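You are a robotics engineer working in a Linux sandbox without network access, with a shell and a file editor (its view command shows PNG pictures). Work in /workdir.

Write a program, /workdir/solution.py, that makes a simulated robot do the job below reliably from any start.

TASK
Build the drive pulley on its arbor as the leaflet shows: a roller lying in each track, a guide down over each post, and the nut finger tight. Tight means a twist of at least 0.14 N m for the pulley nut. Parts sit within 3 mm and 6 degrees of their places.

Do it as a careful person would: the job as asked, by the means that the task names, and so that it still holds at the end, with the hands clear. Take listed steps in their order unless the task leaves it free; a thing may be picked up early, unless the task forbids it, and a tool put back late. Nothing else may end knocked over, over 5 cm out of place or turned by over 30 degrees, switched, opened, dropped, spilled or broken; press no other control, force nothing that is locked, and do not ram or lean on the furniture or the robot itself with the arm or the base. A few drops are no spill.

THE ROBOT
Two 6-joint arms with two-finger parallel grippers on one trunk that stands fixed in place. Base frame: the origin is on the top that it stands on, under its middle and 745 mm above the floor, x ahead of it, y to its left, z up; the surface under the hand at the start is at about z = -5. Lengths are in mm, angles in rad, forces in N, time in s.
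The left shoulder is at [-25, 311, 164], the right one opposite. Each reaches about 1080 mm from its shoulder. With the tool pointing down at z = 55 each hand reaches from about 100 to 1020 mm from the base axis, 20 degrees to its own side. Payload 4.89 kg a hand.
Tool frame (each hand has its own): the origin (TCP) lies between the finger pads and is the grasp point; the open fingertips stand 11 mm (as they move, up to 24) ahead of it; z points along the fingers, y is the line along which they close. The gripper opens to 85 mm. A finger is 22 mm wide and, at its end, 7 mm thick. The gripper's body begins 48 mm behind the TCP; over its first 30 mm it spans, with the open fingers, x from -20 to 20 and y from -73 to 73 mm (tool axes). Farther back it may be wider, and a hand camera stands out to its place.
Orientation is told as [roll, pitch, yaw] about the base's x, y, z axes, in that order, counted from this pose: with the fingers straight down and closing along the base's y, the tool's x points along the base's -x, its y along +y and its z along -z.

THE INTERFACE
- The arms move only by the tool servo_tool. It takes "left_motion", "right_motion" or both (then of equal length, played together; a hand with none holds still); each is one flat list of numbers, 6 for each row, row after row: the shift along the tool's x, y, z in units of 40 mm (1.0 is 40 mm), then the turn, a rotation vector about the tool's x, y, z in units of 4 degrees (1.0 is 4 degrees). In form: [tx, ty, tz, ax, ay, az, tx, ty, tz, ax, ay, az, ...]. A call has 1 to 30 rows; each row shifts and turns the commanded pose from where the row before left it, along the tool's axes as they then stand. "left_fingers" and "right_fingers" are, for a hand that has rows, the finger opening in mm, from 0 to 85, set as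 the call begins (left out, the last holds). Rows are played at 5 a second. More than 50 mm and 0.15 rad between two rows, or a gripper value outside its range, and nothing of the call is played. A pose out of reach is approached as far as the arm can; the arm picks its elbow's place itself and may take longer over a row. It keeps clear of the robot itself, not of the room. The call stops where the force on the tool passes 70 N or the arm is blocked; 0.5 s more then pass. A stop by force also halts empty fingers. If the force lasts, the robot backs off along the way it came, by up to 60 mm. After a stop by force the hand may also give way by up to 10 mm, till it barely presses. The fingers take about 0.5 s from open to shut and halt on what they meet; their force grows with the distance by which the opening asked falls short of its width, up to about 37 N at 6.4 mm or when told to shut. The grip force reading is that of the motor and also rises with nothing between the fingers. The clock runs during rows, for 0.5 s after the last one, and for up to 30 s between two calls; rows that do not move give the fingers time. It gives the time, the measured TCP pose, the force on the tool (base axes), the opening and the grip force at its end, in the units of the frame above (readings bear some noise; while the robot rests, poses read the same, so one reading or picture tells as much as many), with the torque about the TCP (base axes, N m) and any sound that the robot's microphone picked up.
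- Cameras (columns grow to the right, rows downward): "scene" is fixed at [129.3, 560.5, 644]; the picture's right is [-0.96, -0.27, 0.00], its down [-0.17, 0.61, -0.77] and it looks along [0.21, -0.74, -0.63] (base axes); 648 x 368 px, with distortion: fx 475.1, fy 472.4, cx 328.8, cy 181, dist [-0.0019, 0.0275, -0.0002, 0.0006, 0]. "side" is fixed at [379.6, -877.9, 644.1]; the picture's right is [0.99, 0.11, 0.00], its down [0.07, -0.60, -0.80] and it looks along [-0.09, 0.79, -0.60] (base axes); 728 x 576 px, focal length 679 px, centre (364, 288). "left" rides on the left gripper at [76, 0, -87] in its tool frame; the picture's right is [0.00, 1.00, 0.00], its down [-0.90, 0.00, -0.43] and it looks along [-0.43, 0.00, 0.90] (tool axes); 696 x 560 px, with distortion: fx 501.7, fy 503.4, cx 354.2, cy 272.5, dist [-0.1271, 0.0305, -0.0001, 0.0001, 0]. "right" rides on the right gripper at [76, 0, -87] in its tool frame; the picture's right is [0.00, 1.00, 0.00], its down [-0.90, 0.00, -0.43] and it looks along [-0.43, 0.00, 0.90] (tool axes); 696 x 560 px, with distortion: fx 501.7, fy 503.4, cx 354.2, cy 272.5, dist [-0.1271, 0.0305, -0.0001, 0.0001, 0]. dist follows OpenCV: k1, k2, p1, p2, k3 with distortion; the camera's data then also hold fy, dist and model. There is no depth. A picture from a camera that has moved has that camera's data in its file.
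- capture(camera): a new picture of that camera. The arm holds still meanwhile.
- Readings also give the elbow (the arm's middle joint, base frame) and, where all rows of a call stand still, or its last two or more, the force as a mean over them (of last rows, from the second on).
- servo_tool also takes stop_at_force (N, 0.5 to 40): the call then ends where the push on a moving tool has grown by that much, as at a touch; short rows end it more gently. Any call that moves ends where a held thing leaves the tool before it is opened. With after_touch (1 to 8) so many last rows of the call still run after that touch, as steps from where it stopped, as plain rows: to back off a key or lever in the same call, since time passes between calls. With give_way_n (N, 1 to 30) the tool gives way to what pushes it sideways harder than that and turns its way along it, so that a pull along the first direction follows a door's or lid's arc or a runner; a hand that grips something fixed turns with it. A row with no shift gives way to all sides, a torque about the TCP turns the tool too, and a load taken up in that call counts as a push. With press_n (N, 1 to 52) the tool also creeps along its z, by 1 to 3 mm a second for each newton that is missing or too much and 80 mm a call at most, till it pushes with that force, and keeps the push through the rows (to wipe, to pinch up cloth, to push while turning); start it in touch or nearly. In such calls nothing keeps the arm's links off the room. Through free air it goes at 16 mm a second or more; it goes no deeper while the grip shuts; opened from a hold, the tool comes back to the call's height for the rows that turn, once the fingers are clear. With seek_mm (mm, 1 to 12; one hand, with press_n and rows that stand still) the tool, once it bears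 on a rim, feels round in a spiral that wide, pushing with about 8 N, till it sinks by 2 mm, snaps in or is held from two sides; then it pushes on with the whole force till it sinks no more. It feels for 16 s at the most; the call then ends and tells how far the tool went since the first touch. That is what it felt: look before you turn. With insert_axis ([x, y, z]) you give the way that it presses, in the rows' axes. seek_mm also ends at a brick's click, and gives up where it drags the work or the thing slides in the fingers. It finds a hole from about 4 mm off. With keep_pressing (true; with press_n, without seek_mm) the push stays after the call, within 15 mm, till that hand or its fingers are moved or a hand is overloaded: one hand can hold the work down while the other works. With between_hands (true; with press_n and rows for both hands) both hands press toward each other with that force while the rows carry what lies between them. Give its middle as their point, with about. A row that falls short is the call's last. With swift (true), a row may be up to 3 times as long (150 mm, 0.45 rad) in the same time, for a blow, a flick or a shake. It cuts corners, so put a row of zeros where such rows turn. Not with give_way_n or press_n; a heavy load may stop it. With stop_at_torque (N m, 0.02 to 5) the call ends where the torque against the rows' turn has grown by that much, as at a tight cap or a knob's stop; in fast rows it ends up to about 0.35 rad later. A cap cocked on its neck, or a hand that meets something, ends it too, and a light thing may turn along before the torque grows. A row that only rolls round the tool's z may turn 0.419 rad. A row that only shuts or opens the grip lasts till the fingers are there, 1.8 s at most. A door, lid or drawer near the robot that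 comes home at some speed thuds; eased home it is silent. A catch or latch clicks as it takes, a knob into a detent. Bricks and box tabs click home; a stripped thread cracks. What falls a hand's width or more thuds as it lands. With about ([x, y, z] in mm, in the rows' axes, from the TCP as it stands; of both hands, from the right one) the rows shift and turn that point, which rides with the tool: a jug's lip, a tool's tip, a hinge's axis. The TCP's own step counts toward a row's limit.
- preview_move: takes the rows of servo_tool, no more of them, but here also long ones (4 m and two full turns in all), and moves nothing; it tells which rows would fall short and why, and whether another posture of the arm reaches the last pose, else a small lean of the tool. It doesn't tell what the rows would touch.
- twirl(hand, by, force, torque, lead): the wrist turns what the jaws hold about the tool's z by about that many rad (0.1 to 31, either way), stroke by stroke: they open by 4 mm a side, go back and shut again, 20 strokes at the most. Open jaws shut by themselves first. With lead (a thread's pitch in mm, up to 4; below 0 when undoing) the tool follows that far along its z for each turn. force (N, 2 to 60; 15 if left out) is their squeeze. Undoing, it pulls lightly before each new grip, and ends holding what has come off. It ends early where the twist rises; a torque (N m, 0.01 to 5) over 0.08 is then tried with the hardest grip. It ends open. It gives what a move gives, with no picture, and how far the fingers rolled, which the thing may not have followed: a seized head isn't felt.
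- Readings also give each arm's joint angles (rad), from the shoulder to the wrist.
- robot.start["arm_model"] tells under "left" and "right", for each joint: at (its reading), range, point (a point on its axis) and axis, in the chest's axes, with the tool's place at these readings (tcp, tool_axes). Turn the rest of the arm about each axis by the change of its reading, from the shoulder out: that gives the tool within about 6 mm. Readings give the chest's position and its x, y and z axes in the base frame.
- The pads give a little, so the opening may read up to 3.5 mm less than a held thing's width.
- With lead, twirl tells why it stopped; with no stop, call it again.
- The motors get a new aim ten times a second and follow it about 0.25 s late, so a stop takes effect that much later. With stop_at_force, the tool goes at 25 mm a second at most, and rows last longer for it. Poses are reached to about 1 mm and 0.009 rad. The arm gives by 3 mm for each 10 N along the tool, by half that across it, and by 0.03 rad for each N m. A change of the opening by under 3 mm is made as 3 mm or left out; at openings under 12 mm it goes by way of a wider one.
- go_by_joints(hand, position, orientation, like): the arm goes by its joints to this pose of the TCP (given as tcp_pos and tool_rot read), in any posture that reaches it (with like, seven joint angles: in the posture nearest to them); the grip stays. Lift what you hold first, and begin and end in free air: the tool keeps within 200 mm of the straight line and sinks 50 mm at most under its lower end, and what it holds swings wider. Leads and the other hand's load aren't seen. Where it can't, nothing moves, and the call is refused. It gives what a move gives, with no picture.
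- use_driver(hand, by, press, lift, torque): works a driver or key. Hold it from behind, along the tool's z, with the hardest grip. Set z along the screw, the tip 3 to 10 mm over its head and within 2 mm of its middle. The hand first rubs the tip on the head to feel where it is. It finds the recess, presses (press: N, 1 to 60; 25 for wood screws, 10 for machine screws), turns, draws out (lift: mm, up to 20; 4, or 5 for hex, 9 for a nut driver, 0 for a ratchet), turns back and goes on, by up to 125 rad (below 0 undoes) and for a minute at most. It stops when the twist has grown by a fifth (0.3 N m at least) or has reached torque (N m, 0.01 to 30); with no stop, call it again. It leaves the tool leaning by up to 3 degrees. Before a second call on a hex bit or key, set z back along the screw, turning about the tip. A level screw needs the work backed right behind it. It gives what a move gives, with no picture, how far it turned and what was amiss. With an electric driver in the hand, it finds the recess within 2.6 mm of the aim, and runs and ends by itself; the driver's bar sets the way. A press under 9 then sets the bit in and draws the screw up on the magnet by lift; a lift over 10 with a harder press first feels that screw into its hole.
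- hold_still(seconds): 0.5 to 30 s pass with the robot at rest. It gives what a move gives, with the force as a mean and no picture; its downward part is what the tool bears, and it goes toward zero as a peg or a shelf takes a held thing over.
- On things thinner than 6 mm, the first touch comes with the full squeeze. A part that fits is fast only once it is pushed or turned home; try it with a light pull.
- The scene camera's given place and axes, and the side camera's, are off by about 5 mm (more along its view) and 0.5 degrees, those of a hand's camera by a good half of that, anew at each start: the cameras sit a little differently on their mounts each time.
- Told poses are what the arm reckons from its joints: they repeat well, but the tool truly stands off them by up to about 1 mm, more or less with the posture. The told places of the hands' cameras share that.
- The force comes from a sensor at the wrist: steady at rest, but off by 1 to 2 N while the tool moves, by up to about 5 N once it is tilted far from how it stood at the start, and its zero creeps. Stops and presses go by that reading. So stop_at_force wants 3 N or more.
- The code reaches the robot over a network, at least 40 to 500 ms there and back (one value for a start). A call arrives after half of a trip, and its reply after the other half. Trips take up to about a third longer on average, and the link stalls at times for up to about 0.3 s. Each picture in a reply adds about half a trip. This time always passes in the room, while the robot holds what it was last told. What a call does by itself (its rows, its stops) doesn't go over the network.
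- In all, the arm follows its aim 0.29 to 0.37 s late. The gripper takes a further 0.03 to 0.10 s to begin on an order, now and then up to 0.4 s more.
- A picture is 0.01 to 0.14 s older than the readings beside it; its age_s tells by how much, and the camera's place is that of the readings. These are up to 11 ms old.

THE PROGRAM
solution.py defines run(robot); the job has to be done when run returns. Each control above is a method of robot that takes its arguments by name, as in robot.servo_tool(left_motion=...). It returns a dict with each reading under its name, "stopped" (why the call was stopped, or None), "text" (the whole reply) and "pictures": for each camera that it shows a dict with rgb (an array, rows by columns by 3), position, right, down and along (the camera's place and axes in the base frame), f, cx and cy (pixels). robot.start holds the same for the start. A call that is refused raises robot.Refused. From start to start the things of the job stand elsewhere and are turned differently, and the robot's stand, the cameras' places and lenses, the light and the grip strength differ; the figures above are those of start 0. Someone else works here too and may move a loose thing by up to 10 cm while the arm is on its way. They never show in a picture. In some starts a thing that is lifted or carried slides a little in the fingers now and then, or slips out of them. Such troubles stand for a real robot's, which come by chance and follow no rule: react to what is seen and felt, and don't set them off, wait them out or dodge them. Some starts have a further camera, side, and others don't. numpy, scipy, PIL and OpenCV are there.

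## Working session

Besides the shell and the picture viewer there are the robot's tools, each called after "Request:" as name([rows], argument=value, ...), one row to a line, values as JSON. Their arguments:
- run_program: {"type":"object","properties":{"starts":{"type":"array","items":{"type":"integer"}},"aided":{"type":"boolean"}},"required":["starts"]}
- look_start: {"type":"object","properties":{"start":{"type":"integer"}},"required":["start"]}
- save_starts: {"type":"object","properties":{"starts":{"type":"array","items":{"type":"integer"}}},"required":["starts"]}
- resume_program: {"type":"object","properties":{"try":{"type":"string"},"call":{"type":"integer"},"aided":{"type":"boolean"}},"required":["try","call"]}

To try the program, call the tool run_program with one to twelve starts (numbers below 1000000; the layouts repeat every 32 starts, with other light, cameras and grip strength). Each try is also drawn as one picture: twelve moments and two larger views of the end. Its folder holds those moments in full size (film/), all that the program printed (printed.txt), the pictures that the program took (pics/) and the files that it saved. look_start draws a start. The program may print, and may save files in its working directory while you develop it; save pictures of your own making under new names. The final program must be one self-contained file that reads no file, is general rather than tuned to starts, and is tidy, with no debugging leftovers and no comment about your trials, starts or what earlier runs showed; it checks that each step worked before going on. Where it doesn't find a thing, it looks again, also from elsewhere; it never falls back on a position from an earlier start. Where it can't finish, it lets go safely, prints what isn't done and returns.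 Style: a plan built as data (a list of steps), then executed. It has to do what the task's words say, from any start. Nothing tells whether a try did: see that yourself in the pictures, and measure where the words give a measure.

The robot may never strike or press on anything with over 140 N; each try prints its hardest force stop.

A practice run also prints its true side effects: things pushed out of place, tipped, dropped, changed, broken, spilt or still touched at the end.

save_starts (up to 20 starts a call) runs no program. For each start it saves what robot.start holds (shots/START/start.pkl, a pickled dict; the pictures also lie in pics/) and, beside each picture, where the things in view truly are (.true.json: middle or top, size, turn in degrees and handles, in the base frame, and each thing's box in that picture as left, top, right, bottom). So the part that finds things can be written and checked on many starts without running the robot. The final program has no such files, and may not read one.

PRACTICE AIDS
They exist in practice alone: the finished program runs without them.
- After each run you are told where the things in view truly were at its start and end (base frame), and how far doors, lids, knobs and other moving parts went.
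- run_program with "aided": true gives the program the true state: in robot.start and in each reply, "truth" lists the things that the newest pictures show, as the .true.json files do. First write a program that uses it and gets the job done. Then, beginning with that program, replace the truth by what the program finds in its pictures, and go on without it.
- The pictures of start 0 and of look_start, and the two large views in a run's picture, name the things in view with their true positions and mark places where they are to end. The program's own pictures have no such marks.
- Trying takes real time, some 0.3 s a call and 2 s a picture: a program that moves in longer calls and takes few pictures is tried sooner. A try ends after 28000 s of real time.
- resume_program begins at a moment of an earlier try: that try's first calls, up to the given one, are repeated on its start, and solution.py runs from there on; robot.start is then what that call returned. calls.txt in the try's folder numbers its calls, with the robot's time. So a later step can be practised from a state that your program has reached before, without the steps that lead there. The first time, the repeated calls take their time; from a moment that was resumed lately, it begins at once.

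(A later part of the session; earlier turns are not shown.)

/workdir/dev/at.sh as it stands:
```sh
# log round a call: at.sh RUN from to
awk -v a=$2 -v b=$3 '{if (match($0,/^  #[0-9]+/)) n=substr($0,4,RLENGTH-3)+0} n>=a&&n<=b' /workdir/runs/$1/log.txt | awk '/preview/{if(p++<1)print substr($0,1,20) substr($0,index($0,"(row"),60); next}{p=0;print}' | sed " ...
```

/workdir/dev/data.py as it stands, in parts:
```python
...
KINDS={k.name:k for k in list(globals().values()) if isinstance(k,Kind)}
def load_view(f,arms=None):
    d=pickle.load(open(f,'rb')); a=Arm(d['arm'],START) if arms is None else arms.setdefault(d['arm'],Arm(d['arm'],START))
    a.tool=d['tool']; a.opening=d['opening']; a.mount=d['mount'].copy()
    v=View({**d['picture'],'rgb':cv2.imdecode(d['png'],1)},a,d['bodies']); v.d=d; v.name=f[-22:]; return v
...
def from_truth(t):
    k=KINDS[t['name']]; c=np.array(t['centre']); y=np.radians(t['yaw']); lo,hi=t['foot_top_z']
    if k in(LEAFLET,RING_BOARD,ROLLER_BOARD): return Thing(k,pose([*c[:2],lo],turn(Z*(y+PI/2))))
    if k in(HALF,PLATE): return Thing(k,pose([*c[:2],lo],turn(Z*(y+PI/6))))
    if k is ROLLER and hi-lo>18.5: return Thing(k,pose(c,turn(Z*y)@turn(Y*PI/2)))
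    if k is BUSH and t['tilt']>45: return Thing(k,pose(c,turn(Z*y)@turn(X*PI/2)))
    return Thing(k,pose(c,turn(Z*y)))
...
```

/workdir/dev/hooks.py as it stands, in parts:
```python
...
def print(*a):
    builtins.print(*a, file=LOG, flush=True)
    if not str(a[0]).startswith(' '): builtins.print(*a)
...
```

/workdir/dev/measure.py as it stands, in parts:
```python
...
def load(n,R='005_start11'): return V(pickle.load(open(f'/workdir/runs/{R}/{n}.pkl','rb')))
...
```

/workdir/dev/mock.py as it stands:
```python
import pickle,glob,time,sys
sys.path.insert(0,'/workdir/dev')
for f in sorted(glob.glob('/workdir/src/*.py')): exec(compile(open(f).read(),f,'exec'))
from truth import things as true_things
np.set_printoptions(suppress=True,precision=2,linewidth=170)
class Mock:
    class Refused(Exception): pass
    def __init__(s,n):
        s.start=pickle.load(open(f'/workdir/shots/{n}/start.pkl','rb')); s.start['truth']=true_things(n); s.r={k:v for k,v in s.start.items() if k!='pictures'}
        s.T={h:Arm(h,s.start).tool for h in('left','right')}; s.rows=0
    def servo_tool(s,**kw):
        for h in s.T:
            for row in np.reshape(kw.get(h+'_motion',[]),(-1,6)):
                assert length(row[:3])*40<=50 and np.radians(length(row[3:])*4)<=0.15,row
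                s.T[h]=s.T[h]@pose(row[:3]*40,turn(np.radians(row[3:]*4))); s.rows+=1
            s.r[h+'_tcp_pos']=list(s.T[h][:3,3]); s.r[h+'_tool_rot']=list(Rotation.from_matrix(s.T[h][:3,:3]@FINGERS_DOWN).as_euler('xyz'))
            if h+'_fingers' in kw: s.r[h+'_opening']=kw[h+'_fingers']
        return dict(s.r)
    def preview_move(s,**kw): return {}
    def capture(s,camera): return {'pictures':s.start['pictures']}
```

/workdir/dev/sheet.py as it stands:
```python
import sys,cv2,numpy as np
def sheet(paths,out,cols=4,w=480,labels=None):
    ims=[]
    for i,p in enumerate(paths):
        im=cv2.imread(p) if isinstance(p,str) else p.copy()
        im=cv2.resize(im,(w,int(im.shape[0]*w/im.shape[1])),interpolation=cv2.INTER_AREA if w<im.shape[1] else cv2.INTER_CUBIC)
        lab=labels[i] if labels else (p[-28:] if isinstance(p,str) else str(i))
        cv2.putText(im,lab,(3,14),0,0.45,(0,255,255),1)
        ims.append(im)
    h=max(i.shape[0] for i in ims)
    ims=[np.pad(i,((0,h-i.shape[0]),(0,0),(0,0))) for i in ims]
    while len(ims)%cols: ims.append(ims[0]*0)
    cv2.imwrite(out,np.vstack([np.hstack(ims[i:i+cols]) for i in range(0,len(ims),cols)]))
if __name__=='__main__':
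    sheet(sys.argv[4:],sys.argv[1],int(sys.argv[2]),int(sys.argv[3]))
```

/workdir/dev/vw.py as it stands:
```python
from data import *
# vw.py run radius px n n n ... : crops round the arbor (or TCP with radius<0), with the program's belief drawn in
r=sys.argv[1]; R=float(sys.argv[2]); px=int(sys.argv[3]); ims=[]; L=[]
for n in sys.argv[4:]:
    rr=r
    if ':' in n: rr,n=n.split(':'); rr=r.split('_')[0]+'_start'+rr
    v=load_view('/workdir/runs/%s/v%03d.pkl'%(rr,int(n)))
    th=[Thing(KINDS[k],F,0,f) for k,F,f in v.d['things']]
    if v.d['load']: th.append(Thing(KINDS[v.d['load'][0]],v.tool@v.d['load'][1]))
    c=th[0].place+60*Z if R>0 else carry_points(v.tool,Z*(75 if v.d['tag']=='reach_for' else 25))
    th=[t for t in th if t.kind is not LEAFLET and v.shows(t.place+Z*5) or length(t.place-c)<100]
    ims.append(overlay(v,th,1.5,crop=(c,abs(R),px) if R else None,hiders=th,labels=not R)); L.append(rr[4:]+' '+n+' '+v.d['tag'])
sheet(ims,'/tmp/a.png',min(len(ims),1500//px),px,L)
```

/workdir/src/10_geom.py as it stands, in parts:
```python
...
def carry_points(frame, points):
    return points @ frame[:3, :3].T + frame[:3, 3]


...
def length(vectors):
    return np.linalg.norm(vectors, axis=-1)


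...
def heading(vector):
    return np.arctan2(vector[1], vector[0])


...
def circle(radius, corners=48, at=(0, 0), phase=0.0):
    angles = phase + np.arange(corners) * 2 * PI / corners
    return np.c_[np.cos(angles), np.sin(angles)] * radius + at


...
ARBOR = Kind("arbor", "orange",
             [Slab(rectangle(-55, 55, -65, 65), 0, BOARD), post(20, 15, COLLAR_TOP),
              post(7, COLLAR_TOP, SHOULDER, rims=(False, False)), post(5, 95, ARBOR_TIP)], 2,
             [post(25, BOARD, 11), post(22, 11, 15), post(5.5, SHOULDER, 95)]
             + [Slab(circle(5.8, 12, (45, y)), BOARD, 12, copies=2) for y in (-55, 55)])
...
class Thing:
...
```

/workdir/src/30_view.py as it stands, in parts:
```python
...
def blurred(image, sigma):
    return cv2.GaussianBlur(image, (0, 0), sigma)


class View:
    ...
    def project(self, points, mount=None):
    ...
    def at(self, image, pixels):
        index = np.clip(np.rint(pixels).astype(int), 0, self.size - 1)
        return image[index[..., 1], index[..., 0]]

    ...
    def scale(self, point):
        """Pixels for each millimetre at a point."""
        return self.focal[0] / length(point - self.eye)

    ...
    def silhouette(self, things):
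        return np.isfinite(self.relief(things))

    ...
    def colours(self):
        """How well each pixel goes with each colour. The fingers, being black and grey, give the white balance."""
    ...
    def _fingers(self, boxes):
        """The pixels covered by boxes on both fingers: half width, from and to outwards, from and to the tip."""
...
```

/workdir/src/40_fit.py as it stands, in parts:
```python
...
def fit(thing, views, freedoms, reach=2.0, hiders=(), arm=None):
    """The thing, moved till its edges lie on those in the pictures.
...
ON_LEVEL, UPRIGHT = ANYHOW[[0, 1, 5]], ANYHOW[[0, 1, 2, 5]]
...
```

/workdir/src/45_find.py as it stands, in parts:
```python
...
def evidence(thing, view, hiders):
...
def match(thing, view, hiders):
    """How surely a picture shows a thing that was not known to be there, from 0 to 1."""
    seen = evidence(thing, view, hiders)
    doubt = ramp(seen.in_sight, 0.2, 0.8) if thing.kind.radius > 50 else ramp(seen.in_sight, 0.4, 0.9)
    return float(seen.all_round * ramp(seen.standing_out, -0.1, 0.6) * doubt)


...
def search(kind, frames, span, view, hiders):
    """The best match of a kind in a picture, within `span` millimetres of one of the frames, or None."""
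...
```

View /tmp/a.png

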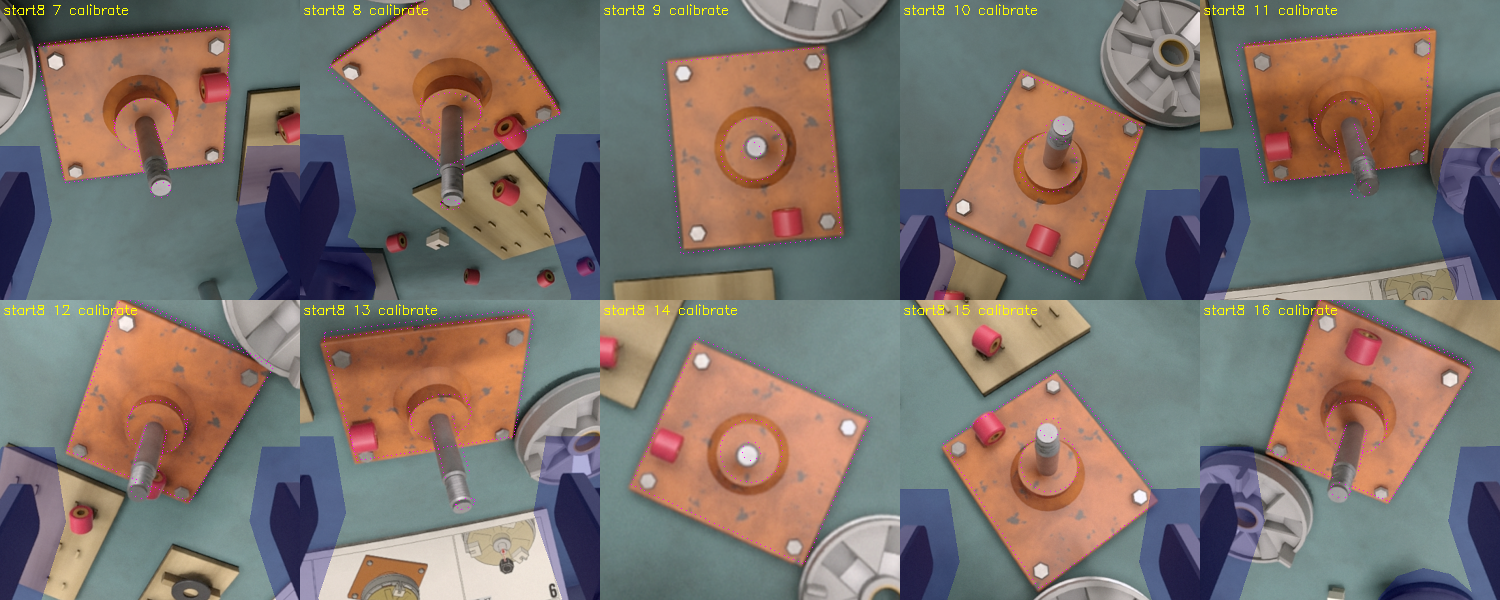

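```bash
cd /workdir/dev; cat > cal.py <<'E'
from data import *
for r in sys.argv[1:]:
    arms={}; vs=[]
    for f in sorted(glob.glob(f'/workdir/runs/{r}/v0[012]*.pkl')):
        if pickle.load(open(f,'rb'))['tag']=='calibrate': vs.append(load_view(f,arms))
    out=[r]
    for name,arm in arms.items():
        views=[v for v in vs if v.arm is arm]; arm.mount=np.zeros(6)
        m=Thing(ARBOR,views[0].d['things'][0][1])
        for reach in (7,3,1): m=fit(m,views,UPRIGHT,reach,arm=arm)
        ev=[evidence(m,v,[]) for v in views]
        out+=[name[0],m.place,'m %.2f e %.2f a %.2f c %.2f s %.2f'%(np.median([match(m,v,[]) for v in views]),*np.median([[e.edges,e.all_round,e.standing_out,e.in_sight] for e in ev],0))]
    print(*out)
E
./py cal.py $(cd ../runs; ls -d 027_* 026_*)
```

```text
026_start10 l [ 387.07 -134.46   -2.76] m 0.82 e 0.89 a 0.87 c 0.73 s 1.00 r [ 386.72 -133.84   -3.8 ] m 0.77 e 0.87 a 0.84 c 0.70 s 1.00
026_start12 l [ 323.71 -176.72   -9.  ] m 0.53 e 0.92 a 0.91 c 0.30 s 1.00 r [ 324.04 -175.91   -8.14] m 0.84 e 0.88 a 0.85 c 0.71 s 1.00
026_start13 l [360.49 -30.15  -2.17] m 0.87 e 0.89 a 0.87 c 0.57 s 1.00 r [359.76 -30.33  -3.17] m 0.89 e 0.91 a 0.89 c 0.81 s 1.00
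026_start16 l [ 363.97 -125.83   -8.11] m 0.88 e 0.91 a 0.88 c 0.84 s 1.00 r [ 364.39 -125.43   -8.58] m 0.83 e 0.88 a 0.84 c 0.60 s 1.00
026_start17 l [319.44   8.18  -4.18] m 0.35 e 0.91 a 0.89 c 0.15 s 1.00 r [320.06   8.51  -4.59] m 0.64 e 0.90 a 0.87 c 0.38 s 1.00
026_start18 l [370.33 -94.71  -8.57] m 0.80 e 0.88 a 0.84 c 0.63 s 1.00 r [370.45 -95.69  -9.12] m 0.78 e 0.84 a 0.78 c 0.83 s 1.00
026_start19 l [297.55 -48.41  -7.86] m 0.86 e 0.89 a 0.86 c 0.84 s 1.00 r [297.45 -48.05  -7.44] m 0.83 e 0.86 a 0.83 c 0.89 s 1.00
026_start21 l [ 328.56 -126.74   -5.96] m 0.88 e 0.89 a 0.88 c 0.88 s 1.00 r [ 328.12 -126.25   -6.11] m 0.88 e 0.90 a 0.88 c 0.84 s 1.00
026_start65 l [292.51 -24.17  -9.01] m 0.89 e 0.91 a 0.89 c 0.85 s 1.00 r [292.27 -23.66  -9.6 ] m 0.87 e 0.90 a 0.87 c 0.89 s 1.00
026_start9 l [349.52 -84.46  -3.57] m 0.90 e 0.91 a 0.90 c 0.82 s 1.00 r [349.32 -84.56  -3.75] m 0.88 e 0.90 a 0.88 c 0.86 s 1.00
027_start15 l [284.57 -62.26  -6.87] m 0.47 e 0.61 a 0.47 c 0.71 s 1.00 r [281.91 -61.72  -9.82] m 0.88 e 0.90 a 0.88 c 0.87 s 1.00
027_start16 l [ 363.93 -125.81   -8.69] m 0.88 e 0.90 a 0.88 c 0.84 s 1.00 r [ 364.33 -125.45   -8.93] m 0.81 e 0.88 a 0.84 c 0.59 s 1.00
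027_start17 l [319.46   8.37  -4.43] m 0.33 e 0.90 a 0.89 c 0.14 s 1.00 r [319.9    8.32  -5.01] m 0.64 e 0.89 a 0.87 c 0.39 s 1.00
027_start18 l [370.27 -94.65  -8.54] m 0.80 e 0.88 a 0.83 c 0.65 s 1.00 r [370.47 -95.78  -9.43] m 0.78 e 0.84 a 0.78 c 0.85 s 1.00
027_start19 l [297.6  -48.42  -7.69] m 0.85 e 0.89 a 0.86 c 0.84 s 1.00 r [297.4  -48.04  -7.5 ] m 0.83 e 0.86 a 0.83 c 0.89 s 1.00
027_start22 l [338.68 105.97  -5.47] m 0.19 e 0.34 a 0.19 c 0.60 s 1.00 r [335.69 104.24  -1.96] m 0.85 e 0.89 a 0.85 c 0.87 s 1.00
027_start23 l [310.98 -55.9   -3.42] m 0.81 e 0.89 a 0.87 c 0.60 s 1.00 r [310.95 -55.03  -3.33] m 0.80 e 0.87 a 0.85 c 0.83 s 1.00
027_start26 l [324.     0.77  -5.22] m 0.80 e 0.88 a 0.81 c 0.63 s 1.00 r [323.85   0.79  -4.78] m 0.79 e 0.85 a 0.79 c 0.84 s 1.00
027_start27 l [369.68 -99.71  -6.38] m 0.89 e 0.91 a 0.89 c 0.79 s 1.00 r [ 369.39 -100.23   -6.2 ] m 0.84 e 0.88 a 0.84 c 0.87 s 1.00
027_start29 l [ 348.56 -131.32  -11.89] m 0.86 e 0.89 a 0.86 c 0.78 s 1.00 r [ 348.56 -132.37   -9.05] m 0.85 e 0.89 a 0.86 c 0.69 s 1.00
027_start31 l [ 320.24 -173.54   -7.93] m 0.92 e 0.93 a 0.92 c 0.84 s 1.00 r [ 319.45 -174.09   -7.56] m 0.86 e 0.89 a 0.86 c 0.64 s 1.00
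027_start8 l [245.04 -62.8   -7.38] m 0.73 e 0.87 a 0.83 c 0.44 s 1.00 r [245.   -62.77  -7.7 ] m 0.40 e 0.86 a 0.84 c 0.22 s 1.00
```

```bash
cd /workdir/dev; ls ../runs | tr '\n' ' '; cat > col.py <<'E'
from data import *
seen=set()
for r in sorted(os.listdir('/workdir/runs'),reverse=True):
    st=r.split('_')[1]
    if st in seen or int(r[:3])<15: continue
    arms={}; vs=[]
    for f in sorted(glob.glob(f'/workdir/runs/{r}/v0[012]*.pkl')):
        d=pickle.load(open(f,'rb'))
        if d['tag']=='calibrate' and 'things' in d: vs.append(load_view(f,arms))
    if not vs: continue
    seen.add(st); out=[r]
    for name,arm in arms.items():
        views=[v for v in vs if v.arm is arm]; A=[]
        for v in views:
            m=Thing(ARBOR,v.d['things'][0][1])
            white = v.smooth[v._fingers([(8, 2.5, 9.5, -30, -8)])].mean(0) * [1, 1, 1.04]
            logs = np.log(blurred(v.smooth, 0.8) * np.float32(white.mean() / white) + 4)
            warm, blue = logs[..., 0] - logs[..., 1], logs[..., 2] - logs[..., 1]
            s=v.silhouette([m])&v.open
            mt=v.project(carry_points(m.frame, np.c_[circle(95), np.zeros(48)]))
            A.append([np.median(warm[s]),np.median(blue[s]),np.median(v.at(warm,mt)),np.median(v.at(blue,mt)),np.median(v.colours['orange'][s]),np.median(v.colours['red'][s])])
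        out+=[name[0],np.median(A,0)]
    print(*out)
E
./py col.py
```

```text
002_start1 004_start0 005_start11 006_start0 008_start0 008_start25 008_start8 009_start10 009_start14 009_start15 009_start2 009_start20 009_start21 009_start23 009_start24 009_start25 009_start28 009_start30 009_start4 010_start2 011_start2 012_start2 013_start2 014_start2 015_start2 016_start2 017_start2 018_start2 019_start2 020_start2 021_start2 022_start2 023_start0 023_start3 023_start4 023_start5 023_start6 023_start7 024_start0 024_start3 024_start5 024_start6 025_start11 025_start14 025_start15 025_start20 025_start23 025_start24 025_start25 025_start28 025_start30 025_start4 025_start7 025_start8 026_start10 026_start12 026_start13 026_start16 026_start17 026_start18 026_start19 026_start21 026_start65 026_start9 027_start15 027_start16 027_start17 027_start18 027_start19 027_start22 027_start23 027_start26 027_start27 027_start29 027_start31 027_start8 027_start8 l [ 0.46 -0.35 -0.27  0.06  0.42  0.  ] r [ 0.47 -0.26 -0.25  0.02  0.01  0.11]
027_start31 l [ 0.54 -0.58 -0.25  0.15  1.    0.  ] r [ 0.59 -0.44 -0.24  0.09  0.72  0.  ]
027_start29 l [ 0.46 -0.43 -0.29  0.08  1.    0.  ] r [ 0.49 -0.37 -0.31  0.02  0.76  0.  ]
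027_start27 l [ 0.42 -0.43 -0.37 -0.05  1.    0.  ] r [ 0.5  -0.65 -0.38 -0.03  1.    0.  ]
027_start26 l [ 0.5  -0.41 -0.28  0.09  0.69  0.  ] r [ 0.58 -0.63 -0.32  0.09  1.    0.  ]
027_start23 l [ 0.32 -0.53 -0.34  0.15  0.57  0.  ] r [ 0.4  -0.55 -0.32  0.13  1.    0.  ]
027_start22 l [ 0.46 -0.65 -0.3  -0.02  1.    0.  ] r [ 0.43 -1.1  -0.34 -0.08  1.    0.  ]
027_start19 l [ 0.58 -0.47 -0.36  0.01  1.    0.  ] r [ 0.65 -0.93 -0.38  0.05  1.    0.  ]
027_start18 l [ 0.39 -0.41 -0.31  0.04  0.72  0.  ] r [ 0.47 -0.73 -0.32  0.07  1.    0.  ]
027_start17 l [ 0.43 -0.26 -0.38 -0.09  0.    0.  ] r [ 0.47 -0.33 -0.37 -0.1   0.35  0.  ]
027_start16 l [ 0.43 -0.61 -0.47 -0.04  1.    0.  ] r [ 0.34 -0.52 -0.4  -0.05  0.67  0.  ]
027_start15 l [ 0.49 -0.51 -0.24  0.11  1.    0.  ] r [ 0.52 -0.62 -0.31  0.11  1.    0.  ]
026_start9 l [ 0.43 -0.56 -0.29  0.01  1.    0.  ] r [ 0.44 -0.97 -0.29  0.03  1.    0.  ]
026_start65 l [ 0.42 -0.55 -0.29  0.14  1.    0.  ] r [ 0.46 -0.71 -0.35  0.15  1.    0.  ]
026_start21 l [ 0.56 -0.69 -0.31  0.06  1.    0.  ] r [ 0.48 -0.48 -0.32  0.05  1.    0.  ]
026_start13 l [ 0.59 -0.4  -0.48  0.03  0.42  0.18] r [ 0.48 -0.51 -0.37  0.01  1.    0.  ]
026_start12 l [ 0.52 -0.34 -0.39  0.13  0.17  0.08] r [ 0.49 -0.39 -0.29  0.13  0.76  0.  ]
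026_start10 l [ 0.38 -0.41 -0.26  0.02  0.98  0.  ] r [ 0.51 -0.42 -0.35 -0.02  0.84  0.  ]
025_start7 l [ 0.41 -0.34 -0.4  -0.05  0.52  0.  ] r [ 0.54 -0.36 -0.38 -0.05  0.51  0.01]
025_start4 l [ 0.42 -0.75 -0.27  0.13  1.    0.  ] r [ 0.45 -0.68 -0.29  0.12  1.    0.  ]
025_start30 l [ 0.45 -0.69 -0.32  0.05  1.    0.  ] r [ 0.44 -0.61 -0.35  0.03  1.    0.  ]
025_start28 l [ 0.54 -0.29 -0.33 -0.03  0.01  0.15] r [ 0.57 -0.41 -0.36 -0.04  0.67  0.  ]
025_start25 l [ 0.59 -0.32 -0.39  0.18  0.    0.52] r [ 0.54 -0.52 -0.36  0.14  1.    0.  ]
025_start24 l [ 0.36 -0.61 -0.48 -0.11  0.86  0.  ] r [ 0.39 -0.59 -0.44 -0.08  1.    0.  ]
025_start20 l [ 0.49 -0.55 -0.45  0.18  1.    0.  ] r [ 0.4  -0.39 -0.34  0.15  0.91  0.  ]
025_start14 l [ 0.44 -0.76 -0.35 -0.01  1.    0.  ] r [ 0.44 -0.81 -0.34 -0.04  1.    0.  ]
025_start11 l [ 0.41 -0.5  -0.34  0.14  1.    0.  ] r [ 0.45 -0.55 -0.27  0.1   1.    0.  ]
024_start6 l [ 0.51 -0.26 -0.43 -0.02  0.    0.17] r [ 0.53 -0.38 -0.48  0.01  0.63  0.  ]
024_start5 l [ 0.36 -0.52 -0.27  0.04  0.83  0.  ] r [ 0.37 -0.47 -0.32 -0.01  0.9   0.  ]
024_start3 l [ 0.52 -0.4  -0.26 -0.    0.64  0.  ] r [ 0.51 -0.65 -0.28  0.    1.    0.  ]
024_start0 l [ 0.37 -0.42 -0.29  0.1   0.89  0.  ] r [ 0.43 -0.47 -0.32  0.09  1.    0.  ]
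022_start2 l [ 0.46 -0.58 -0.24  0.16  1.    0.  ] r [ 0.49 -0.58 -0.26  0.11  1.    0.  ]
```

```bash
cd /workdir/dev; sed -n 130,258p ../src/10_geom.py; cat > col2.py <<'E'
from data import *
import collections
seen=set(); S=collections.defaultdict(lambda: collections.defaultdict(list))
for r in sorted(os.listdir('/workdir/runs'),reverse=True):
    st=r.split('_')[1]
    if st in seen or int(r[:3])<22: continue
    seen.add(st); cnt=collections.Counter()
    for f in sorted(glob.glob(f'/workdir/runs/{r}/v*.pkl'))[:110]:
        d=pickle.load(open(f,'rb'))
        if d['tag'] not in('calibrate','survey','fetch') or not d['truth']: continue
        ts=[t for t in d['truth'] if t['name'] in KINDS and t['name']!='leaflet' and t['foot_top_z'][0]<20 and cnt[(d['arm'],t['name'])]<4]
        if not ts: continue
        v=load_view(f)
        white = v.smooth[v._fingers([(8, 2.5, 9.5, -30, -8)])].mean(0) * [1, 1, 1.04]
        logs = np.log(blurred(v.smooth, 0.8) * np.float32(white.mean() / white) + 4)
        warm, blue = logs[..., 0] - logs[..., 1], logs[..., 2] - logs[..., 1]
        light = logs[..., 1] - np.median(logs[v.open, 1])
        for t in ts:
            th=from_truth(t); s=v.silhouette([th])
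            if s.sum()<20 or (s&v.open).sum()<0.9*s.sum(): continue
            s&=v.open; cnt[(d['arm'],t['name'])]+=1
            around=(cv2.dilate(np.uint8(s), None, iterations=int(2 + 3 * v.scale(th.place))) > s)&v.open
            c=v.colours[th.kind.colour]
            S[t['name']][st+d['arm'][0]].append([c[s].mean()-0.7*c[around].mean(),np.median(warm[s]),np.median(blue[s]),np.median(light[s])])
pickle.dump({k:dict(v) for k,v in S.items()},open('/tmp/col2.pkl','wb'))
for k,D in S.items():
    M={c:np.median(a,0) for c,a in D.items()}; A=np.array(list(M.values()))
    print(k,len(M),'min',A.min(0),'med',np.median(A,0),'max',A.max(0))
    print('    ',[(c,M[c].round(2).tolist()) for c in sorted(M,key=lambda c:M[c][0])[:4]])
E
./py col2.py
```

```text
            for height, face_shows in itertools.compress(faces, self.rims):
                shown = facing[side] | face_shows
                points.append(np.c_[flat, np.full(len(flat), height)][shown])
                tangents.append(np.c_[ways[side], np.zeros(len(flat))][shown])
            heights = np.arange(self.low + spacing / 2, self.high, spacing)
            for corner in loop[facing != np.roll(facing, 1)]:
                points.append(np.c_[np.tile(corner, (len(heights), 1)), heights])
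                tangents.append(np.tile(Z, (len(heights), 1)))
        return carry_points(self.frame, np.vstack(points)), np.vstack(tangents) @ self.frame[:3, :3].T


class Wire:
    """A run of edges through some corners, and its mirror image across y."""

    def __init__(self, *corners):
        self.sides = [(start * flip, end * flip) for start, end in itertools.pairwise(np.array(corners, float))
                      for flip in ([1, 1, 1], [1, -1, 1])]

    def edges(self, eye, spacing):
        steps = [(start + unit(end - start) * step, unit(end - start)) for start, end in self.sides
                 for step in np.arange(spacing / 2, length(end - start), spacing)]
        return np.reshape(steps, (-1, 2, 3)).swapaxes(0, 1)


def post(radius, low, high, bore=0.0, rims=(False, True)):
    return Slab(circle(radius), low, high, bore, rims=rims)


def slotted(back, half_width):
    """A guide's outline: its slot opens towards +x."""
    side = np.array([[back, -half_width], [8, -half_width], [8, -3], [-0.4, -3]])
    return np.vstack([side, side[::-1] * [1, -1]])


def notched_disc():
    """The ramp plate's outline: one of its three notches opens towards +x."""
    edge = np.arcsin(7.9 / 51)
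    arc = np.linspace(edge, 2 * PI / 3 - edge, 24)
    third = np.vstack([[[36, -7.9], [36, 7.9]], 51 * np.c_[np.cos(arc), np.sin(arc)]])
    return np.vstack([third @ turn(Z * k * 2 * PI / 3)[:2, :2].T for k in range(3)])


@dataclass(eq=False)
class Kind:
    """What is known of a sort of thing. Its z axis is its own axis, pointing up in the finished pulley."""
    name: str
    colour: str
    slabs: list
    folds: int                                     # symmetry about z; 0 if it is round
    filling: list = field(default_factory=list)    # solid too, but with no edges to be relied on
    topples: tuple = ()                            # the turns that lay it on another side
    wires: tuple = ()                              # further edges

    def __post_init__(self):
        self.hull = np.vstack([slab.hull for slab in self.slabs + self.filling])
        self.radius = length(self.hull).max()

    def distance(self, points):
        return np.min([slab.distance(points) for slab in self.slabs + self.filling], axis=0)


BOARD, RAIL_TOP = 8.0, 18.0
COLLAR_TOP, SHOULDER, ARBOR_TIP = 31.0, 79.5, 97.5
THREAD_PITCH = 1.75
TRACK_FLOOR, WEDGE_TOP, HUB_TOP, PLATE_THICKNESS = 13.5, 24.0, 27.4, 2.5
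WEDGE = [[18.1, 0], [49.1, -17.9], [51.5, -9], [52.3, 0], [51.5, 9], [49.1, 17.9]]
SIDEWAYS = pose(axes=turn(X * PI / 2))
TOP_ONLY = (False, True)
ON_SIDE, PROPPED = Y * PI / 2, Y * 1.2

ARBOR = Kind("arbor", "orange",
             [Slab(rectangle(-55, 55, -65, 65), 0, BOARD), post(20, 15, COLLAR_TOP),
              post(7, COLLAR_TOP, SHOULDER, rims=(False, False)), post(5, 95, ARBOR_TIP)], 2,
             [post(25, BOARD, 11), post(22, 11, 15), post(5.5, SHOULDER, 95)]
             + [Slab(circle(5.8, 12, (45, y)), BOARD, 12, copies=2) for y in (-55, 55)])
LEAFLET = Kind("leaflet", "light",
               [Slab([[-97, 0], [97, 0], [97, 3], [60, 265], [55, 265]], -210, 210, frame=SIDEWAYS)], 1)
ROLLER_BOARD = Kind("roller board", "yellow", [Slab(rectangle(-55, 55, -90, 90), 0, BOARD)], 2,
                    [Slab(rectangle(-40, 40, -67, 67), BOARD, 10)])
RING_BOARD = Kind("ring board", "yellow", [Slab(rectangle(-35, 35, -95, 95), 0, BOARD)], 2)
RAIL = Kind("rail", "yellow", [Slab(rectangle(-30, 30, -4, 4), BOARD, RAIL_TOP)], 2)
SPACER = Kind("black spacer ring", "dark", [Slab(circle(19), -1.5, 1.5, 7.5)], 0)
BUSH = Kind("steel bush", "grey", [Slab(circle(11), -17.2, 17.2, 7.5)], 0, topples=(ON_SIDE, PROPPED))
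HALF = Kind("pulley half", "light",
            [Slab(circle(57), 10.5, 14, 15), post(55.55, 14, 28.4, 52.2), Slab(circle(17.5), 0, HUB_TOP, 11.45),
             Slab(WEDGE, 23.5, 23.9, copies=6, rims=TOP_ONLY),
             Slab(rectangle(42.1, 55.55, -2.45, 2.45), 24, 41.5, copies=3, rims=TOP_ONLY)], 3,
            [post(38, 5, TRACK_FLOOR, 11.6), Slab(WEDGE, TRACK_FLOOR, WEDGE_TOP, copies=6)])
ROLLER = Kind("roller weight", "red", [Slab(circle(10), -8.5, 8.5)], 0, topples=(ON_SIDE, PROPPED))
PLATE = Kind("ramp plate", "yellow",
             [Slab(notched_disc(), 0, PLATE_THICKNESS, 7.4), post(13.3, PLATE_THICKNESS, 12.3, 7.4)], 3)
GUIDE = Kind("nylon guide", "white", [], 1,
             [Slab(slotted(-8, 10), 0.2, 8.5), Slab(slotted(-4.6, 7.2), -7, 3), Slab(slotted(-3.6, 6.2), -8.5, -4)],
             (*(sign * turned for sign in (1, -1) for turned in (X * PI / 2, X * 1.2, ON_SIDE)), -Y * 1.15, X * PI),
             (Wire((-8, 0, 8.5), (-8, 10, 8.5), (8, 10, 8.5), (8, 3, 8.5), (-0.4, 3, 8.5), (-0.4, 0, 8.5)),
              Wire((8, 3, 8.5), (8, 3, -7), (8, 4.2, -8.5), (8, 6.2, -8.5), (8, 7.2, -7), (8, 7.2, 0), (8, 10, 0)),
              Wire((8, 10, 8.5), (8, 10, 0), (-8, 10, 0), (-8, 0, 0)), Wire((-8, 10, 8.5), (-8, 10, 0)),
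              Wire((-4.6, 7.2, 0), (-4.6, 7.2, -7)), Wire((8, 6.2, -8.5), (-3.6, 6.2, -8.5), (-3.6, 0, -8.5))))
WASHER = Kind("pulley washer", "grey", [Slab(circle(14), -1.25, 1.25, 6.5)], 0)
NUT = Kind("pulley nut", "dark", [Slab(circle(10.97, 6, phase=PI / 6), -6, 6, 6.2)], 6, topples=(ON_SIDE,))


@dataclass(eq=False)
class Thing:
    kind: Kind
    frame: np.ndarray
    score: float = 0.0      # how well it matched its picture
    seat: object = None     # where it has been fitted

    @property
    def place(self):
        return self.frame[:3, 3]

    @property
    def top(self):
        return carry_points(self.frame, self.kind.hull)[:, 2].max()

    @property
    def foot(self):
        return carry_points(self.frame, self.kind.hull)[:, 2].min()

    def distance(self, points):
        return self.kind.distance(local_points(self.frame, points))

    def overlaps(self, other):
        """Whether the two take up much the same patch of the table."""
        patches = [cv2.convexHull(np.float32(carry_points(thing.frame, thing.kind.hull)[:, :2]))
                   for thing in (self, other)]
        return cv2.intersectConvexConvex(*patches)[0] > 0.3 * min(map(cv2.contourArea, patches))
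steel bush 60 min [ 0.09 -0.27 -0.14 -0.88] med [ 0.6  -0.06  0.03 -0.3 ] max [0.87 0.35 0.1  0.29]
     [('start7l', [0.09000000357627869, -0.27000001072883606, -0.0, -0.5299999713897705]), ('start0l', [0.1899999976158142, 0.3100000023841858, -0.14000000059604645, -0.5799999833106995]), ('start0r', [0.2800000011920929
pulley half 59 min [ 0.57 -0.05 -0.02 -0.38] med [0.82 0.   0.01 0.25] max [0.96 0.08 0.07 0.47]
     [('start22l', [0.5699999928474426, 0.019999999552965164, 0.05000000074505806, 0.05999999865889549]), ('start7l', [0.6299999952316284, -0.009999999776482582, -0.0, 0.3499999940395355]), ('start30l', [0.66000002622604
roller weight 64 min [ 0.25  0.41 -1.39 -1.25] med [ 0.63  1.02 -0.04 -0.77] max [ 0.85  1.59  0.58 -0.31]
     [('start4l', [0.25, 0.4099999964237213, -0.12999999523162842, -0.7799999713897705]), ('start5l', [0.36000001430511475, 0.5899999737739563, -0.5099999904632568, -0.3100000023841858]), ('start4r', [0.38999998569488525
nylon guide 64 min [ 0.18 -0.07 -0.11 -0.05] med [ 0.55 -0.   -0.02  0.41] max [0.74 0.11 0.05 0.72]
     [('start15l', [0.18000000715255737, 0.05000000074505806, -0.05000000074505806, -0.0]), ('start19l', [0.20999999344348907, 0.05000000074505806, -0.05000000074505806, -0.029999999329447746]), ('start22l', [0.230000004
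pulley washer 63 min [ 0.2  -0.04 -0.22 -0.06] med [0.76 0.02 0.01 0.25] max [0.9  0.16 0.08 0.57]
     [('start9l', [0.20000000298023224, 0.1599999964237213, -0.2199999988079071, 0.25999999046325684]), ('start15l', [0.27000001072883606, 0.07999999821186066, -0.1899999976158142, -0.05999999865889549]), ('start4r', [0.
roller board 61 min [ 0.4   0.09 -0.57 -0.41] med [ 0.92  0.21 -0.32  0.13] max [ 0.97  0.3  -0.16  0.35]
     [('start3l', [0.4000000059604645, 0.1899999976158142, -0.1599999964237213, 0.09000000357627869]), ('start17l', [0.4699999988079071, 0.17000000178813934, -0.18000000715255737, 0.23999999463558197]), ('start22l', [0.5
black spacer ring 64 min [ 0.3  -0.01 -0.13 -0.91] med [ 0.72  0.03  0.01 -0.54] max [ 0.86  0.14  0.09 -0.07]
     [('start15l', [0.30000001192092896, 0.09000000357627869, -0.12999999523162842, -0.7300000190734863]), ('start30r', [0.3100000023841858, 0.07000000029802322, -0.019999999552965164, -0.6299999952316284]), ('start4l', 
pulley nut 57 min [ 0.14 -0.43 -0.02 -1.18] med [ 0.56 -0.1   0.02 -0.75] max [ 0.78  0.02  0.1  -0.32]
     [('start5l', [0.14000000059604645, -0.28999999165534973, 0.05000000074505806, -0.5899999737739563]), ('start13l', [0.1899999976158142, -0.4300000071525574, -0.009999999776482582, -1.149999976158142]), ('start22l', [
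ramp plate 61 min [ 0.62  0.07 -1.16 -0.2 ] med [ 0.9   0.15 -0.64  0.15] max [ 0.97  0.27 -0.44  0.5 ]
     [('start5l', [0.6200000047683716, 0.14000000059604645, -0.5099999904632568, 0.1599999964237213]), ('start7l', [0.6299999952316284, 0.14000000059604645, -0.6499999761581421, -0.10000000149011612]), ('start19l', [0.63
ring board 56 min [ 0.41  0.09 -0.57 -0.19] med [ 0.79  0.17 -0.31  0.09] max [ 0.94  0.26 -0.17  0.31]
     [('start17l', [0.4099999964237213, 0.14000000059604645, -0.17000000178813934, 0.05000000074505806]), ('start3l', [0.44999998807907104, 0.18000000715255737, -0.17000000178813934, -0.009999999776482582]), ('start5l', 
```

```bash
cd /workdir; sh dev/at.sh 027_start18 348 442 190 | grep -v "^ > take\|^ > fetch\|^ > place" | head -130
```

```text
  #348 left 21  [369.5, -94.8, 133.3] F [0.0, 0.4, -1.2] o 26.9  
  view 73 left measure_hold
 > measure_hold [ 0.51 -0.17 -0.  ] [ 0. -0.  0.]
 > measure_stack arbor [0.03 0.68 0.  ] -0.1 pulley half [-0.27  0.98  0.  ] 0.1
  #350 left 1  [370.6, -94.7, 129.9] F [0.3, 0.3, -1.9] o 26.9  
  #351 left 30 {'saf': 5.0} [370.6, -94.4, 90.9] F [0.4, 0.4, -1.5] o 26.9  
  #352 left 5 {'saf': 5.0} [370.6, -94.5, 88.0] F [0.3, 0.2, -1.4] o 26.9  5 : TOUCH 
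 > sink True off goal [-0.36  0.23  0.17]
  #353 left 3 {'left': 36.9} [370.6, -94.5, 88.1] F [0.0, 0.7, 0.3] o 37.2  
  #354 left 6  [370.4, -94.3, 137.5] F [0.2, 0.4, -0.1] o 37.2  
  view 74 left mount
 > measure_stack arbor [0.23 0.27 0.  ] 0.0 pulley half [0.29 0.22 0.  ] -0.1 ramp plate [-0.04  0.71  0.  ] -0.2
 > sits ramp plate True m 0.85 c 0.88 off [ 0.01 -0.02  0.  ]
 > mount ramp plate ==============================
  #357 left 8 {'left': 85.0} [280.8, 89.6, 139.3] F [1.3, 0.2, -0.9] o 85.2  
  view 75 left fetch
 > study guide[250  90   1]0.85
  #360 left 22  [321.8, 725.5, 353.1] F [0.3, -0.4, -0.1] o 85.2  
  #362 right 28 {'right': 34.0} [252.8, 89.9, 75.2] F [0.5, -0.1, 0.0] o 34.1  
  view 76 right reach_for
 > locate nylon guide [250.48  88.95  -1.83] up [-0.01  0.02  1.  ] 0.83
 > reach_for nylon guide [250.44  89.15  -1.9 ] moved [ 0.11 -0.66 -2.76] [-0.3 -0.4  0.2] foot -1.9 m 0.83 ('right', (1.4), 34, True)
  #365 right 3 {'right': 34.0} [251.2, 88.8, 54.1] F [0.2, 0.0, 0.1] o 34.1  
  #366 right 10 {'saf': 5.0} [251.3, 88.8, 24.3] F [-0.2, 0.2, 0.1] o 34.1  
  #367 right 3 {'right': 13.0} [251.3, 88.8, 24.3] F [-0.1, -0.3, 2.6] o 19.9  
  #368 right 3  [251.0, 88.2, 54.0] F [0.2, 0.0, -0.4] o 19.9  
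  #370 right 10  [361.9, -54.6, 139.0] F [-0.1, 0.0, -0.3] o 19.9  
  view 77 right measure_hold
 > measure_hold [-0.61 -0.12 -0.  ] [-0.   0.   0.6]
 > measure_stack arbor [0.39 0.03 0.  ] 0.2 pulley half [ 0.92 -1.8   0.  ] -0.1 ramp plate [ 0.75 -1.67  0.  ] -0.0
  #372 right 1  [362.2, -56.6, 135.9] F [0.1, 0.1, -0.2] o 19.9  
  #373 right 24 {'saf': 7} [363.0, -57.6, 91.9] F [0.2, 0.2, 1.2] o 19.9  22 : TOUCH 
 > sink True off goal [ 0.84 -0.7   4.14]
  #374 right 3 {'right': 29.9} [363.0, -57.6, 91.9] F [0.2, 0.1, 0.0] o 30.0  
  #375 right 6  [362.0, -57.2, 143.4] F [0.1, 0.0, -0.5] o 30.0  
  #377 right 4 {'right': 12.5} [361.8, -55.0, 128.6] F [0.2, -0.1, 0.1] o 12.7  
  #378 right 13 {'saf': 5.0} [362.4, -55.0, 100.4] F [0.2, -0.3, 1.6] o 12.7  10 : TOUCH 
  #379 right 28 {'press_n': 12} [362.3, -54.4, 98.8] F [0.5, 1.1, 11.8] o 13.2  
  #380 right 28 {'press_n': 25} [363.2, -53.8, 97.8] F [-1.1, -0.3, 24.2] o 13.7  
  #381 right 6  [361.7, -55.3, 135.9] F [0.0, -0.3, -0.3] o 12.7  
! #381 v77 mount: the nylon guide would not go home
  #383 right 4 {'right': 12.5} [361.7, -55.2, 128.8] F [0.2, -0.1, -0.2] o 12.7  
  #384 right 13 {'saf': 5.0} [361.5, -55.3, 99.8] F [0.1, -0.5, 1.3] o 12.7  10 : TOUCH 
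  #385 right 28 {'press_n': 12} [361.6, -55.1, 97.9] F [-0.4, -1.3, 11.8] o 13.2  
  #386 right 28 {'press_n': 25} [362.2, -54.9, 97.1] F [-2.8, -1.0, 24.8] o 11.3  
  #387 right 6  [360.9, -55.7, 124.8] F [0.1, 0.0, -0.3] o 12.7  5 : the held thing left the tool 
  #388 right 3  [361.7, -55.0, 139.8] F [0.1, 0.0, -0.4] o 12.7  
! #388 v77 mount: the nylon guide would not go home
  #390 right 4 {'right': 12.5} [361.9, -55.2, 129.3] F [0.0, -0.2, 0.2] o 12.7  
  #391 right 13 {'saf': 5.0} [362.3, -55.5, 92.3] F [0.1, 0.1, 0.7] o 12.7  
  #392 right 6  [362.2, -55.5, 139.5] F [-0.1, 0.1, -0.3] o 12.7  
  view 78 right mount
 > measure_stack arbor [ 0.18 -0.06  0.  ] -0.0 pulley half [-0.46 -0.08  0.  ] 0.9 ramp plate [-0.1  -0.53  0.  ] -0.7
 > sits nylon guide False m 0.14 c 0.24 off [-0.72  0.35  0.  ]
  #395 right 13 {'right': 85.0} [375.9, -55.5, 154.3] F [0.1, 0.4, -0.4] o 85.2  
  view 79 right mount
 > measure_stack arbor [-0.06 -0.71  0.  ] -0.2 pulley half [0.18 1.08 0.  ] -0.9 ramp plate [0.13 0.23 0.  ] -0.4
 > sits nylon guide False m 0.46 c 0.63 off [-0.58  0.74  0.  ]
  #398 right 19 {'right': 85.0} [344.2, -60.0, 154.1] F [0.6, 0.2, -0.1] o 85.2  
  view 80 right mount
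 > measure_stack arbor [-0.22 -0.92  0.  ] 0.0 pulley half [-0.82 -0.85  0.  ] -0.2 ramp plate [-0.34 -0.54  0.  ] -1.0
 > sits nylon guide False m 0.16 c 0.38 off [ 0.   -0.09  0.  ]
! #399 v80 mount: the nylon guide does not sit as it should
  #401 right 4 {'right': 85.0} [343.3, -60.2, 154.0] F [0.6, 0.2, 0.2] o 85.2  
  view 81 right mount
 > measure_stack arbor [-0.17 -0.19  0.  ] 0.1 pulley half [-0.15 -0.16  0.  ] -0.3 ramp plate [-0.16 -0.1   0.  ] -0.1
 > sits nylon guide False m 0.16 c 0.39 off [-0.03 -0.08  0.  ]
  #404 right 7 {'right': 85.0} [385.8, -68.9, 154.9] F [-0.1, 1.4, -0.8] o 85.2  
  view 82 right fetch
 > study guide[366 -55  69]0.82
  #407 right 15 {'right': 85.0} [367.5, -45.5, 211.3] F [0.1, -0.3, -1.0] o 85.2  
  view 83 right fetch
 > study nut[297 -13  -2]0.78 guide[364 -52  69]0.68
  #410 right 23 {'right': 85.0} [364.2, -41.6, 162.6] F [0.2, 1.1, 0.1] o 85.2  
  view 84 right reach_for
 > locate nylon guide [365.36 -53.65  61.55] up [-0.01 -0.02  1.  ] 0.90
  #413 right 7 {'right': 34.0} [365.4, -53.2, 137.2] F [0.0, -0.4, 0.1] o 34.1  
  view 85 right reach_for
 > locate nylon guide [365.35 -53.66  61.81] up [-0.01 -0.01  1.  ] 0.87
 > reach_for nylon guide [365.3  -53.62  61.8 ] moved [ 1.42 -1.15 -7.35] [0.4 0.4 0.5] foot 61.8 m 0.87 ('right', (0.2), 34, True)
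  #416 right 3 {'right': 34.0} [365.1, -53.3, 117.8] F [0.0, 0.1, 0.4] o 34.1  
  #417 right 10 {'saf': 5.0} [365.3, -53.6, 87.6] F [0.2, 0.0, 0.4] o 34.1  
  #418 right 3 {'right': 13.0} [365.4, -53.5, 87.8] F [0.3, -0.2, 0.7] o 19.9  
  #419 right 3  [365.3, -53.5, 117.6] F [0.2, 0.1, -0.2] o 19.9  
  #421 right 4  [361.0, -54.6, 139.3] F [0.3, -0.2, -0.7] o 19.9  
  view 86 right measure_hold
 > measure_hold [-0.25 -0.12 -0.  ] [-0.   0.   0.7]
 > measure_stack arbor [0.28 0.14 0.  ] 0.1 pulley half [0.69 0.18 0.  ] -0.4 ramp plate [0.24 0.37 0.  ] 1.4
  #423 right 1  [362.0, -55.6, 136.0] F [0.4, 0.0, -0.1] o 19.9  
  #424 right 24 {'saf': 7} [362.3, -54.7, 101.3] F [0.4, -0.3, 1.3] o 19.9  15 : TOUCH 
 > sink False off goal [ 0.49  0.46 13.74]
  #425 right 2  [360.9, -56.0, 105.0] F [0.4, -0.1, -0.4] o 19.9  
  #426 right 16 {'saf': 7} [360.9, -55.6, 101.1] F [0.2, -0.6, 1.1] o 19.9  7 : TOUCH 
 > sink False off goal [-0.03 -0.24 13.54]
  #427 right 2  [362.2, -55.5, 105.0] F [0.2, -0.1, -0.4] o 19.9  
  #428 right 16 {'saf': 7} [362.2, -54.7, 101.3] F [0.3, -0.7, 1.2] o 19.9  7 : TOUCH 
 > sink False off goal [-0.48  0.25 13.74]
  #429 right 2  [362.4, -53.9, 104.8] F [0.1, 0.0, -0.4] o 19.9  
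  #430 right 16 {'saf': 7} [361.3, -53.8, 101.1] F [0.5, -0.7, 1.0] o 19.9  7 : TOUCH 
 > sink False off goal [-0.25  0.29 13.54]
  #431 right 2  [362.0, -56.8, 104.8] F [-0.2, 0.3, -0.3] o 19.9  
  #432 right 16 {'saf': 7} [362.6, -56.3, 101.2] F [0.2, -0.3, 1.4] o 19.9  7 : TOUCH 
 > sink False off goal [ 0.54 -0.07 13.64]
  #433 right 2  [359.1, -55.5, 104.8] F [0.0, -0.3, -0.4] o 19.9  
  #434 right 16 {'saf': 7} [360.6, -55.4, 101.2] F [0.0, -0.1, 1.3] o 19.9  7 : TOUCH 
 > sink False off goal [ 0.54  0.17 13.64]
  #435 right 2  [362.8, -55.3, 104.7] F [-0.3, 0.1, -0.2] o 19.9  
  #436 right 15 {'saf': 7} [363.3, -55.1, 101.4] F [0.2, -0.3, 1.6] o 19.9  6 : TOUCH 
 > sink False off goal [-0.26 -0.36 13.84]
  #437 right 2  [360.7, -52.6, 104.8] F [0.2, -0.3, -0.3] o 19.9  
  #438 right 16 {'saf': 7} [361.4, -52.1, 101.1] F [0.6, -0.8, 1.8] o 19.9  7 : TOUCH 
 > sink False off goal [ 0.12  0.82 13.54]
  #439 right 2  [361.6, -58.2, 104.8] F [-0.1, 0.0, -0.3] o 19.9  
  #440 right 16 {'saf': 7} [362.7, -57.3, 101.1] F [-0.2, -0.6, 1.5] o 19.9  7 : TOUCH 
 > sink False off goal [ 0.36  0.1  13.54]
  #441 right 5  [361.8, -57.9, 139.0] F [0.1, 0.1, -0.4] o 19.9  
! #441 v86 place: the nylon guide would not go down
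```

```bash
cd /workdir/dev; python vw.py 027_start18 70 375 74 77 78 79 80 84 86 95; cat > tr.py <<'E'
from data import *
# tr.py run word n n n : truth near the arbor, in polar terms
r=sys.argv[1]
for n in sys.argv[3:]:
    d=pickle.load(open('/workdir/runs/%s/v%03d.pkl'%(r,int(n)),'rb')); c=d['things'][0][1][:3,3]
    print(n,'; '.join('%s r%.1f a%.1f z%.1f y%.1f t%.1f'%(t['name'].split()[-1],length((t['centre']-c)[:2]),np.degrees(heading(t['centre']-c)),t['centre'][2]-c[2],t['yaw'],t['tilt']) for t in d['truth'] or [] if re.search(sys.argv[2],t['name']) and length((t['centre']-c)[:2])<100))
E
./py tr.py 027_start18 'half|plate|guide' 72 74 77 78 79 84 86 95
```

```text
72 half r1.0 a18.2 z54.5 y-167.0 t0.0
74 half r1.0 a-21.2 z54.5 y-167.0 t0.0; plate r0.6 a95.6 z73.5 y-167.0 t0.0
77 half r1.0 a-41.7 z54.5 y-167.0 t0.0; plate r0.5 a128.3 z73.5 y-167.0 t0.0; guide r41.2 a101.6 z123.5 y103.0 t0.0
78 half r0.8 a153.5 z54.5 y-173.0 t1.0; plate r0.9 a-136.0 z73.5 y-173.0 t0.0; guide r41.7 a97.8 z70.5 y96.0 t0.0
79 half r1.0 a155.5 z54.5 y-173.0 t1.0; plate r1.1 a-145.1 z73.5 y-173.0 t0.0; guide r41.8 a98.1 z70.5 y96.0 t0.0
84 half r2.3 a100.5 z54.5 y-173.0 t1.0; plate r1.3 a108.7 z73.5 y-173.0 t0.0; guide r43.6 a97.1 z70.5 y96.0 t0.0
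86 half r2.3 a100.5 z54.5 y-173.0 t1.0; plate r1.3 a108.7 z73.5 y-173.0 t0.0; guide r43.3 a102.6 z122.5 y103.0 t0.0
95 half r2.0 a101.1 z54.5 y-175.0 t1.0; plate r1.0 a111.7 z73.5 y-176.0 t0.0; guide r43.8 a101.0 z122.5 y101.0 t0.0
```

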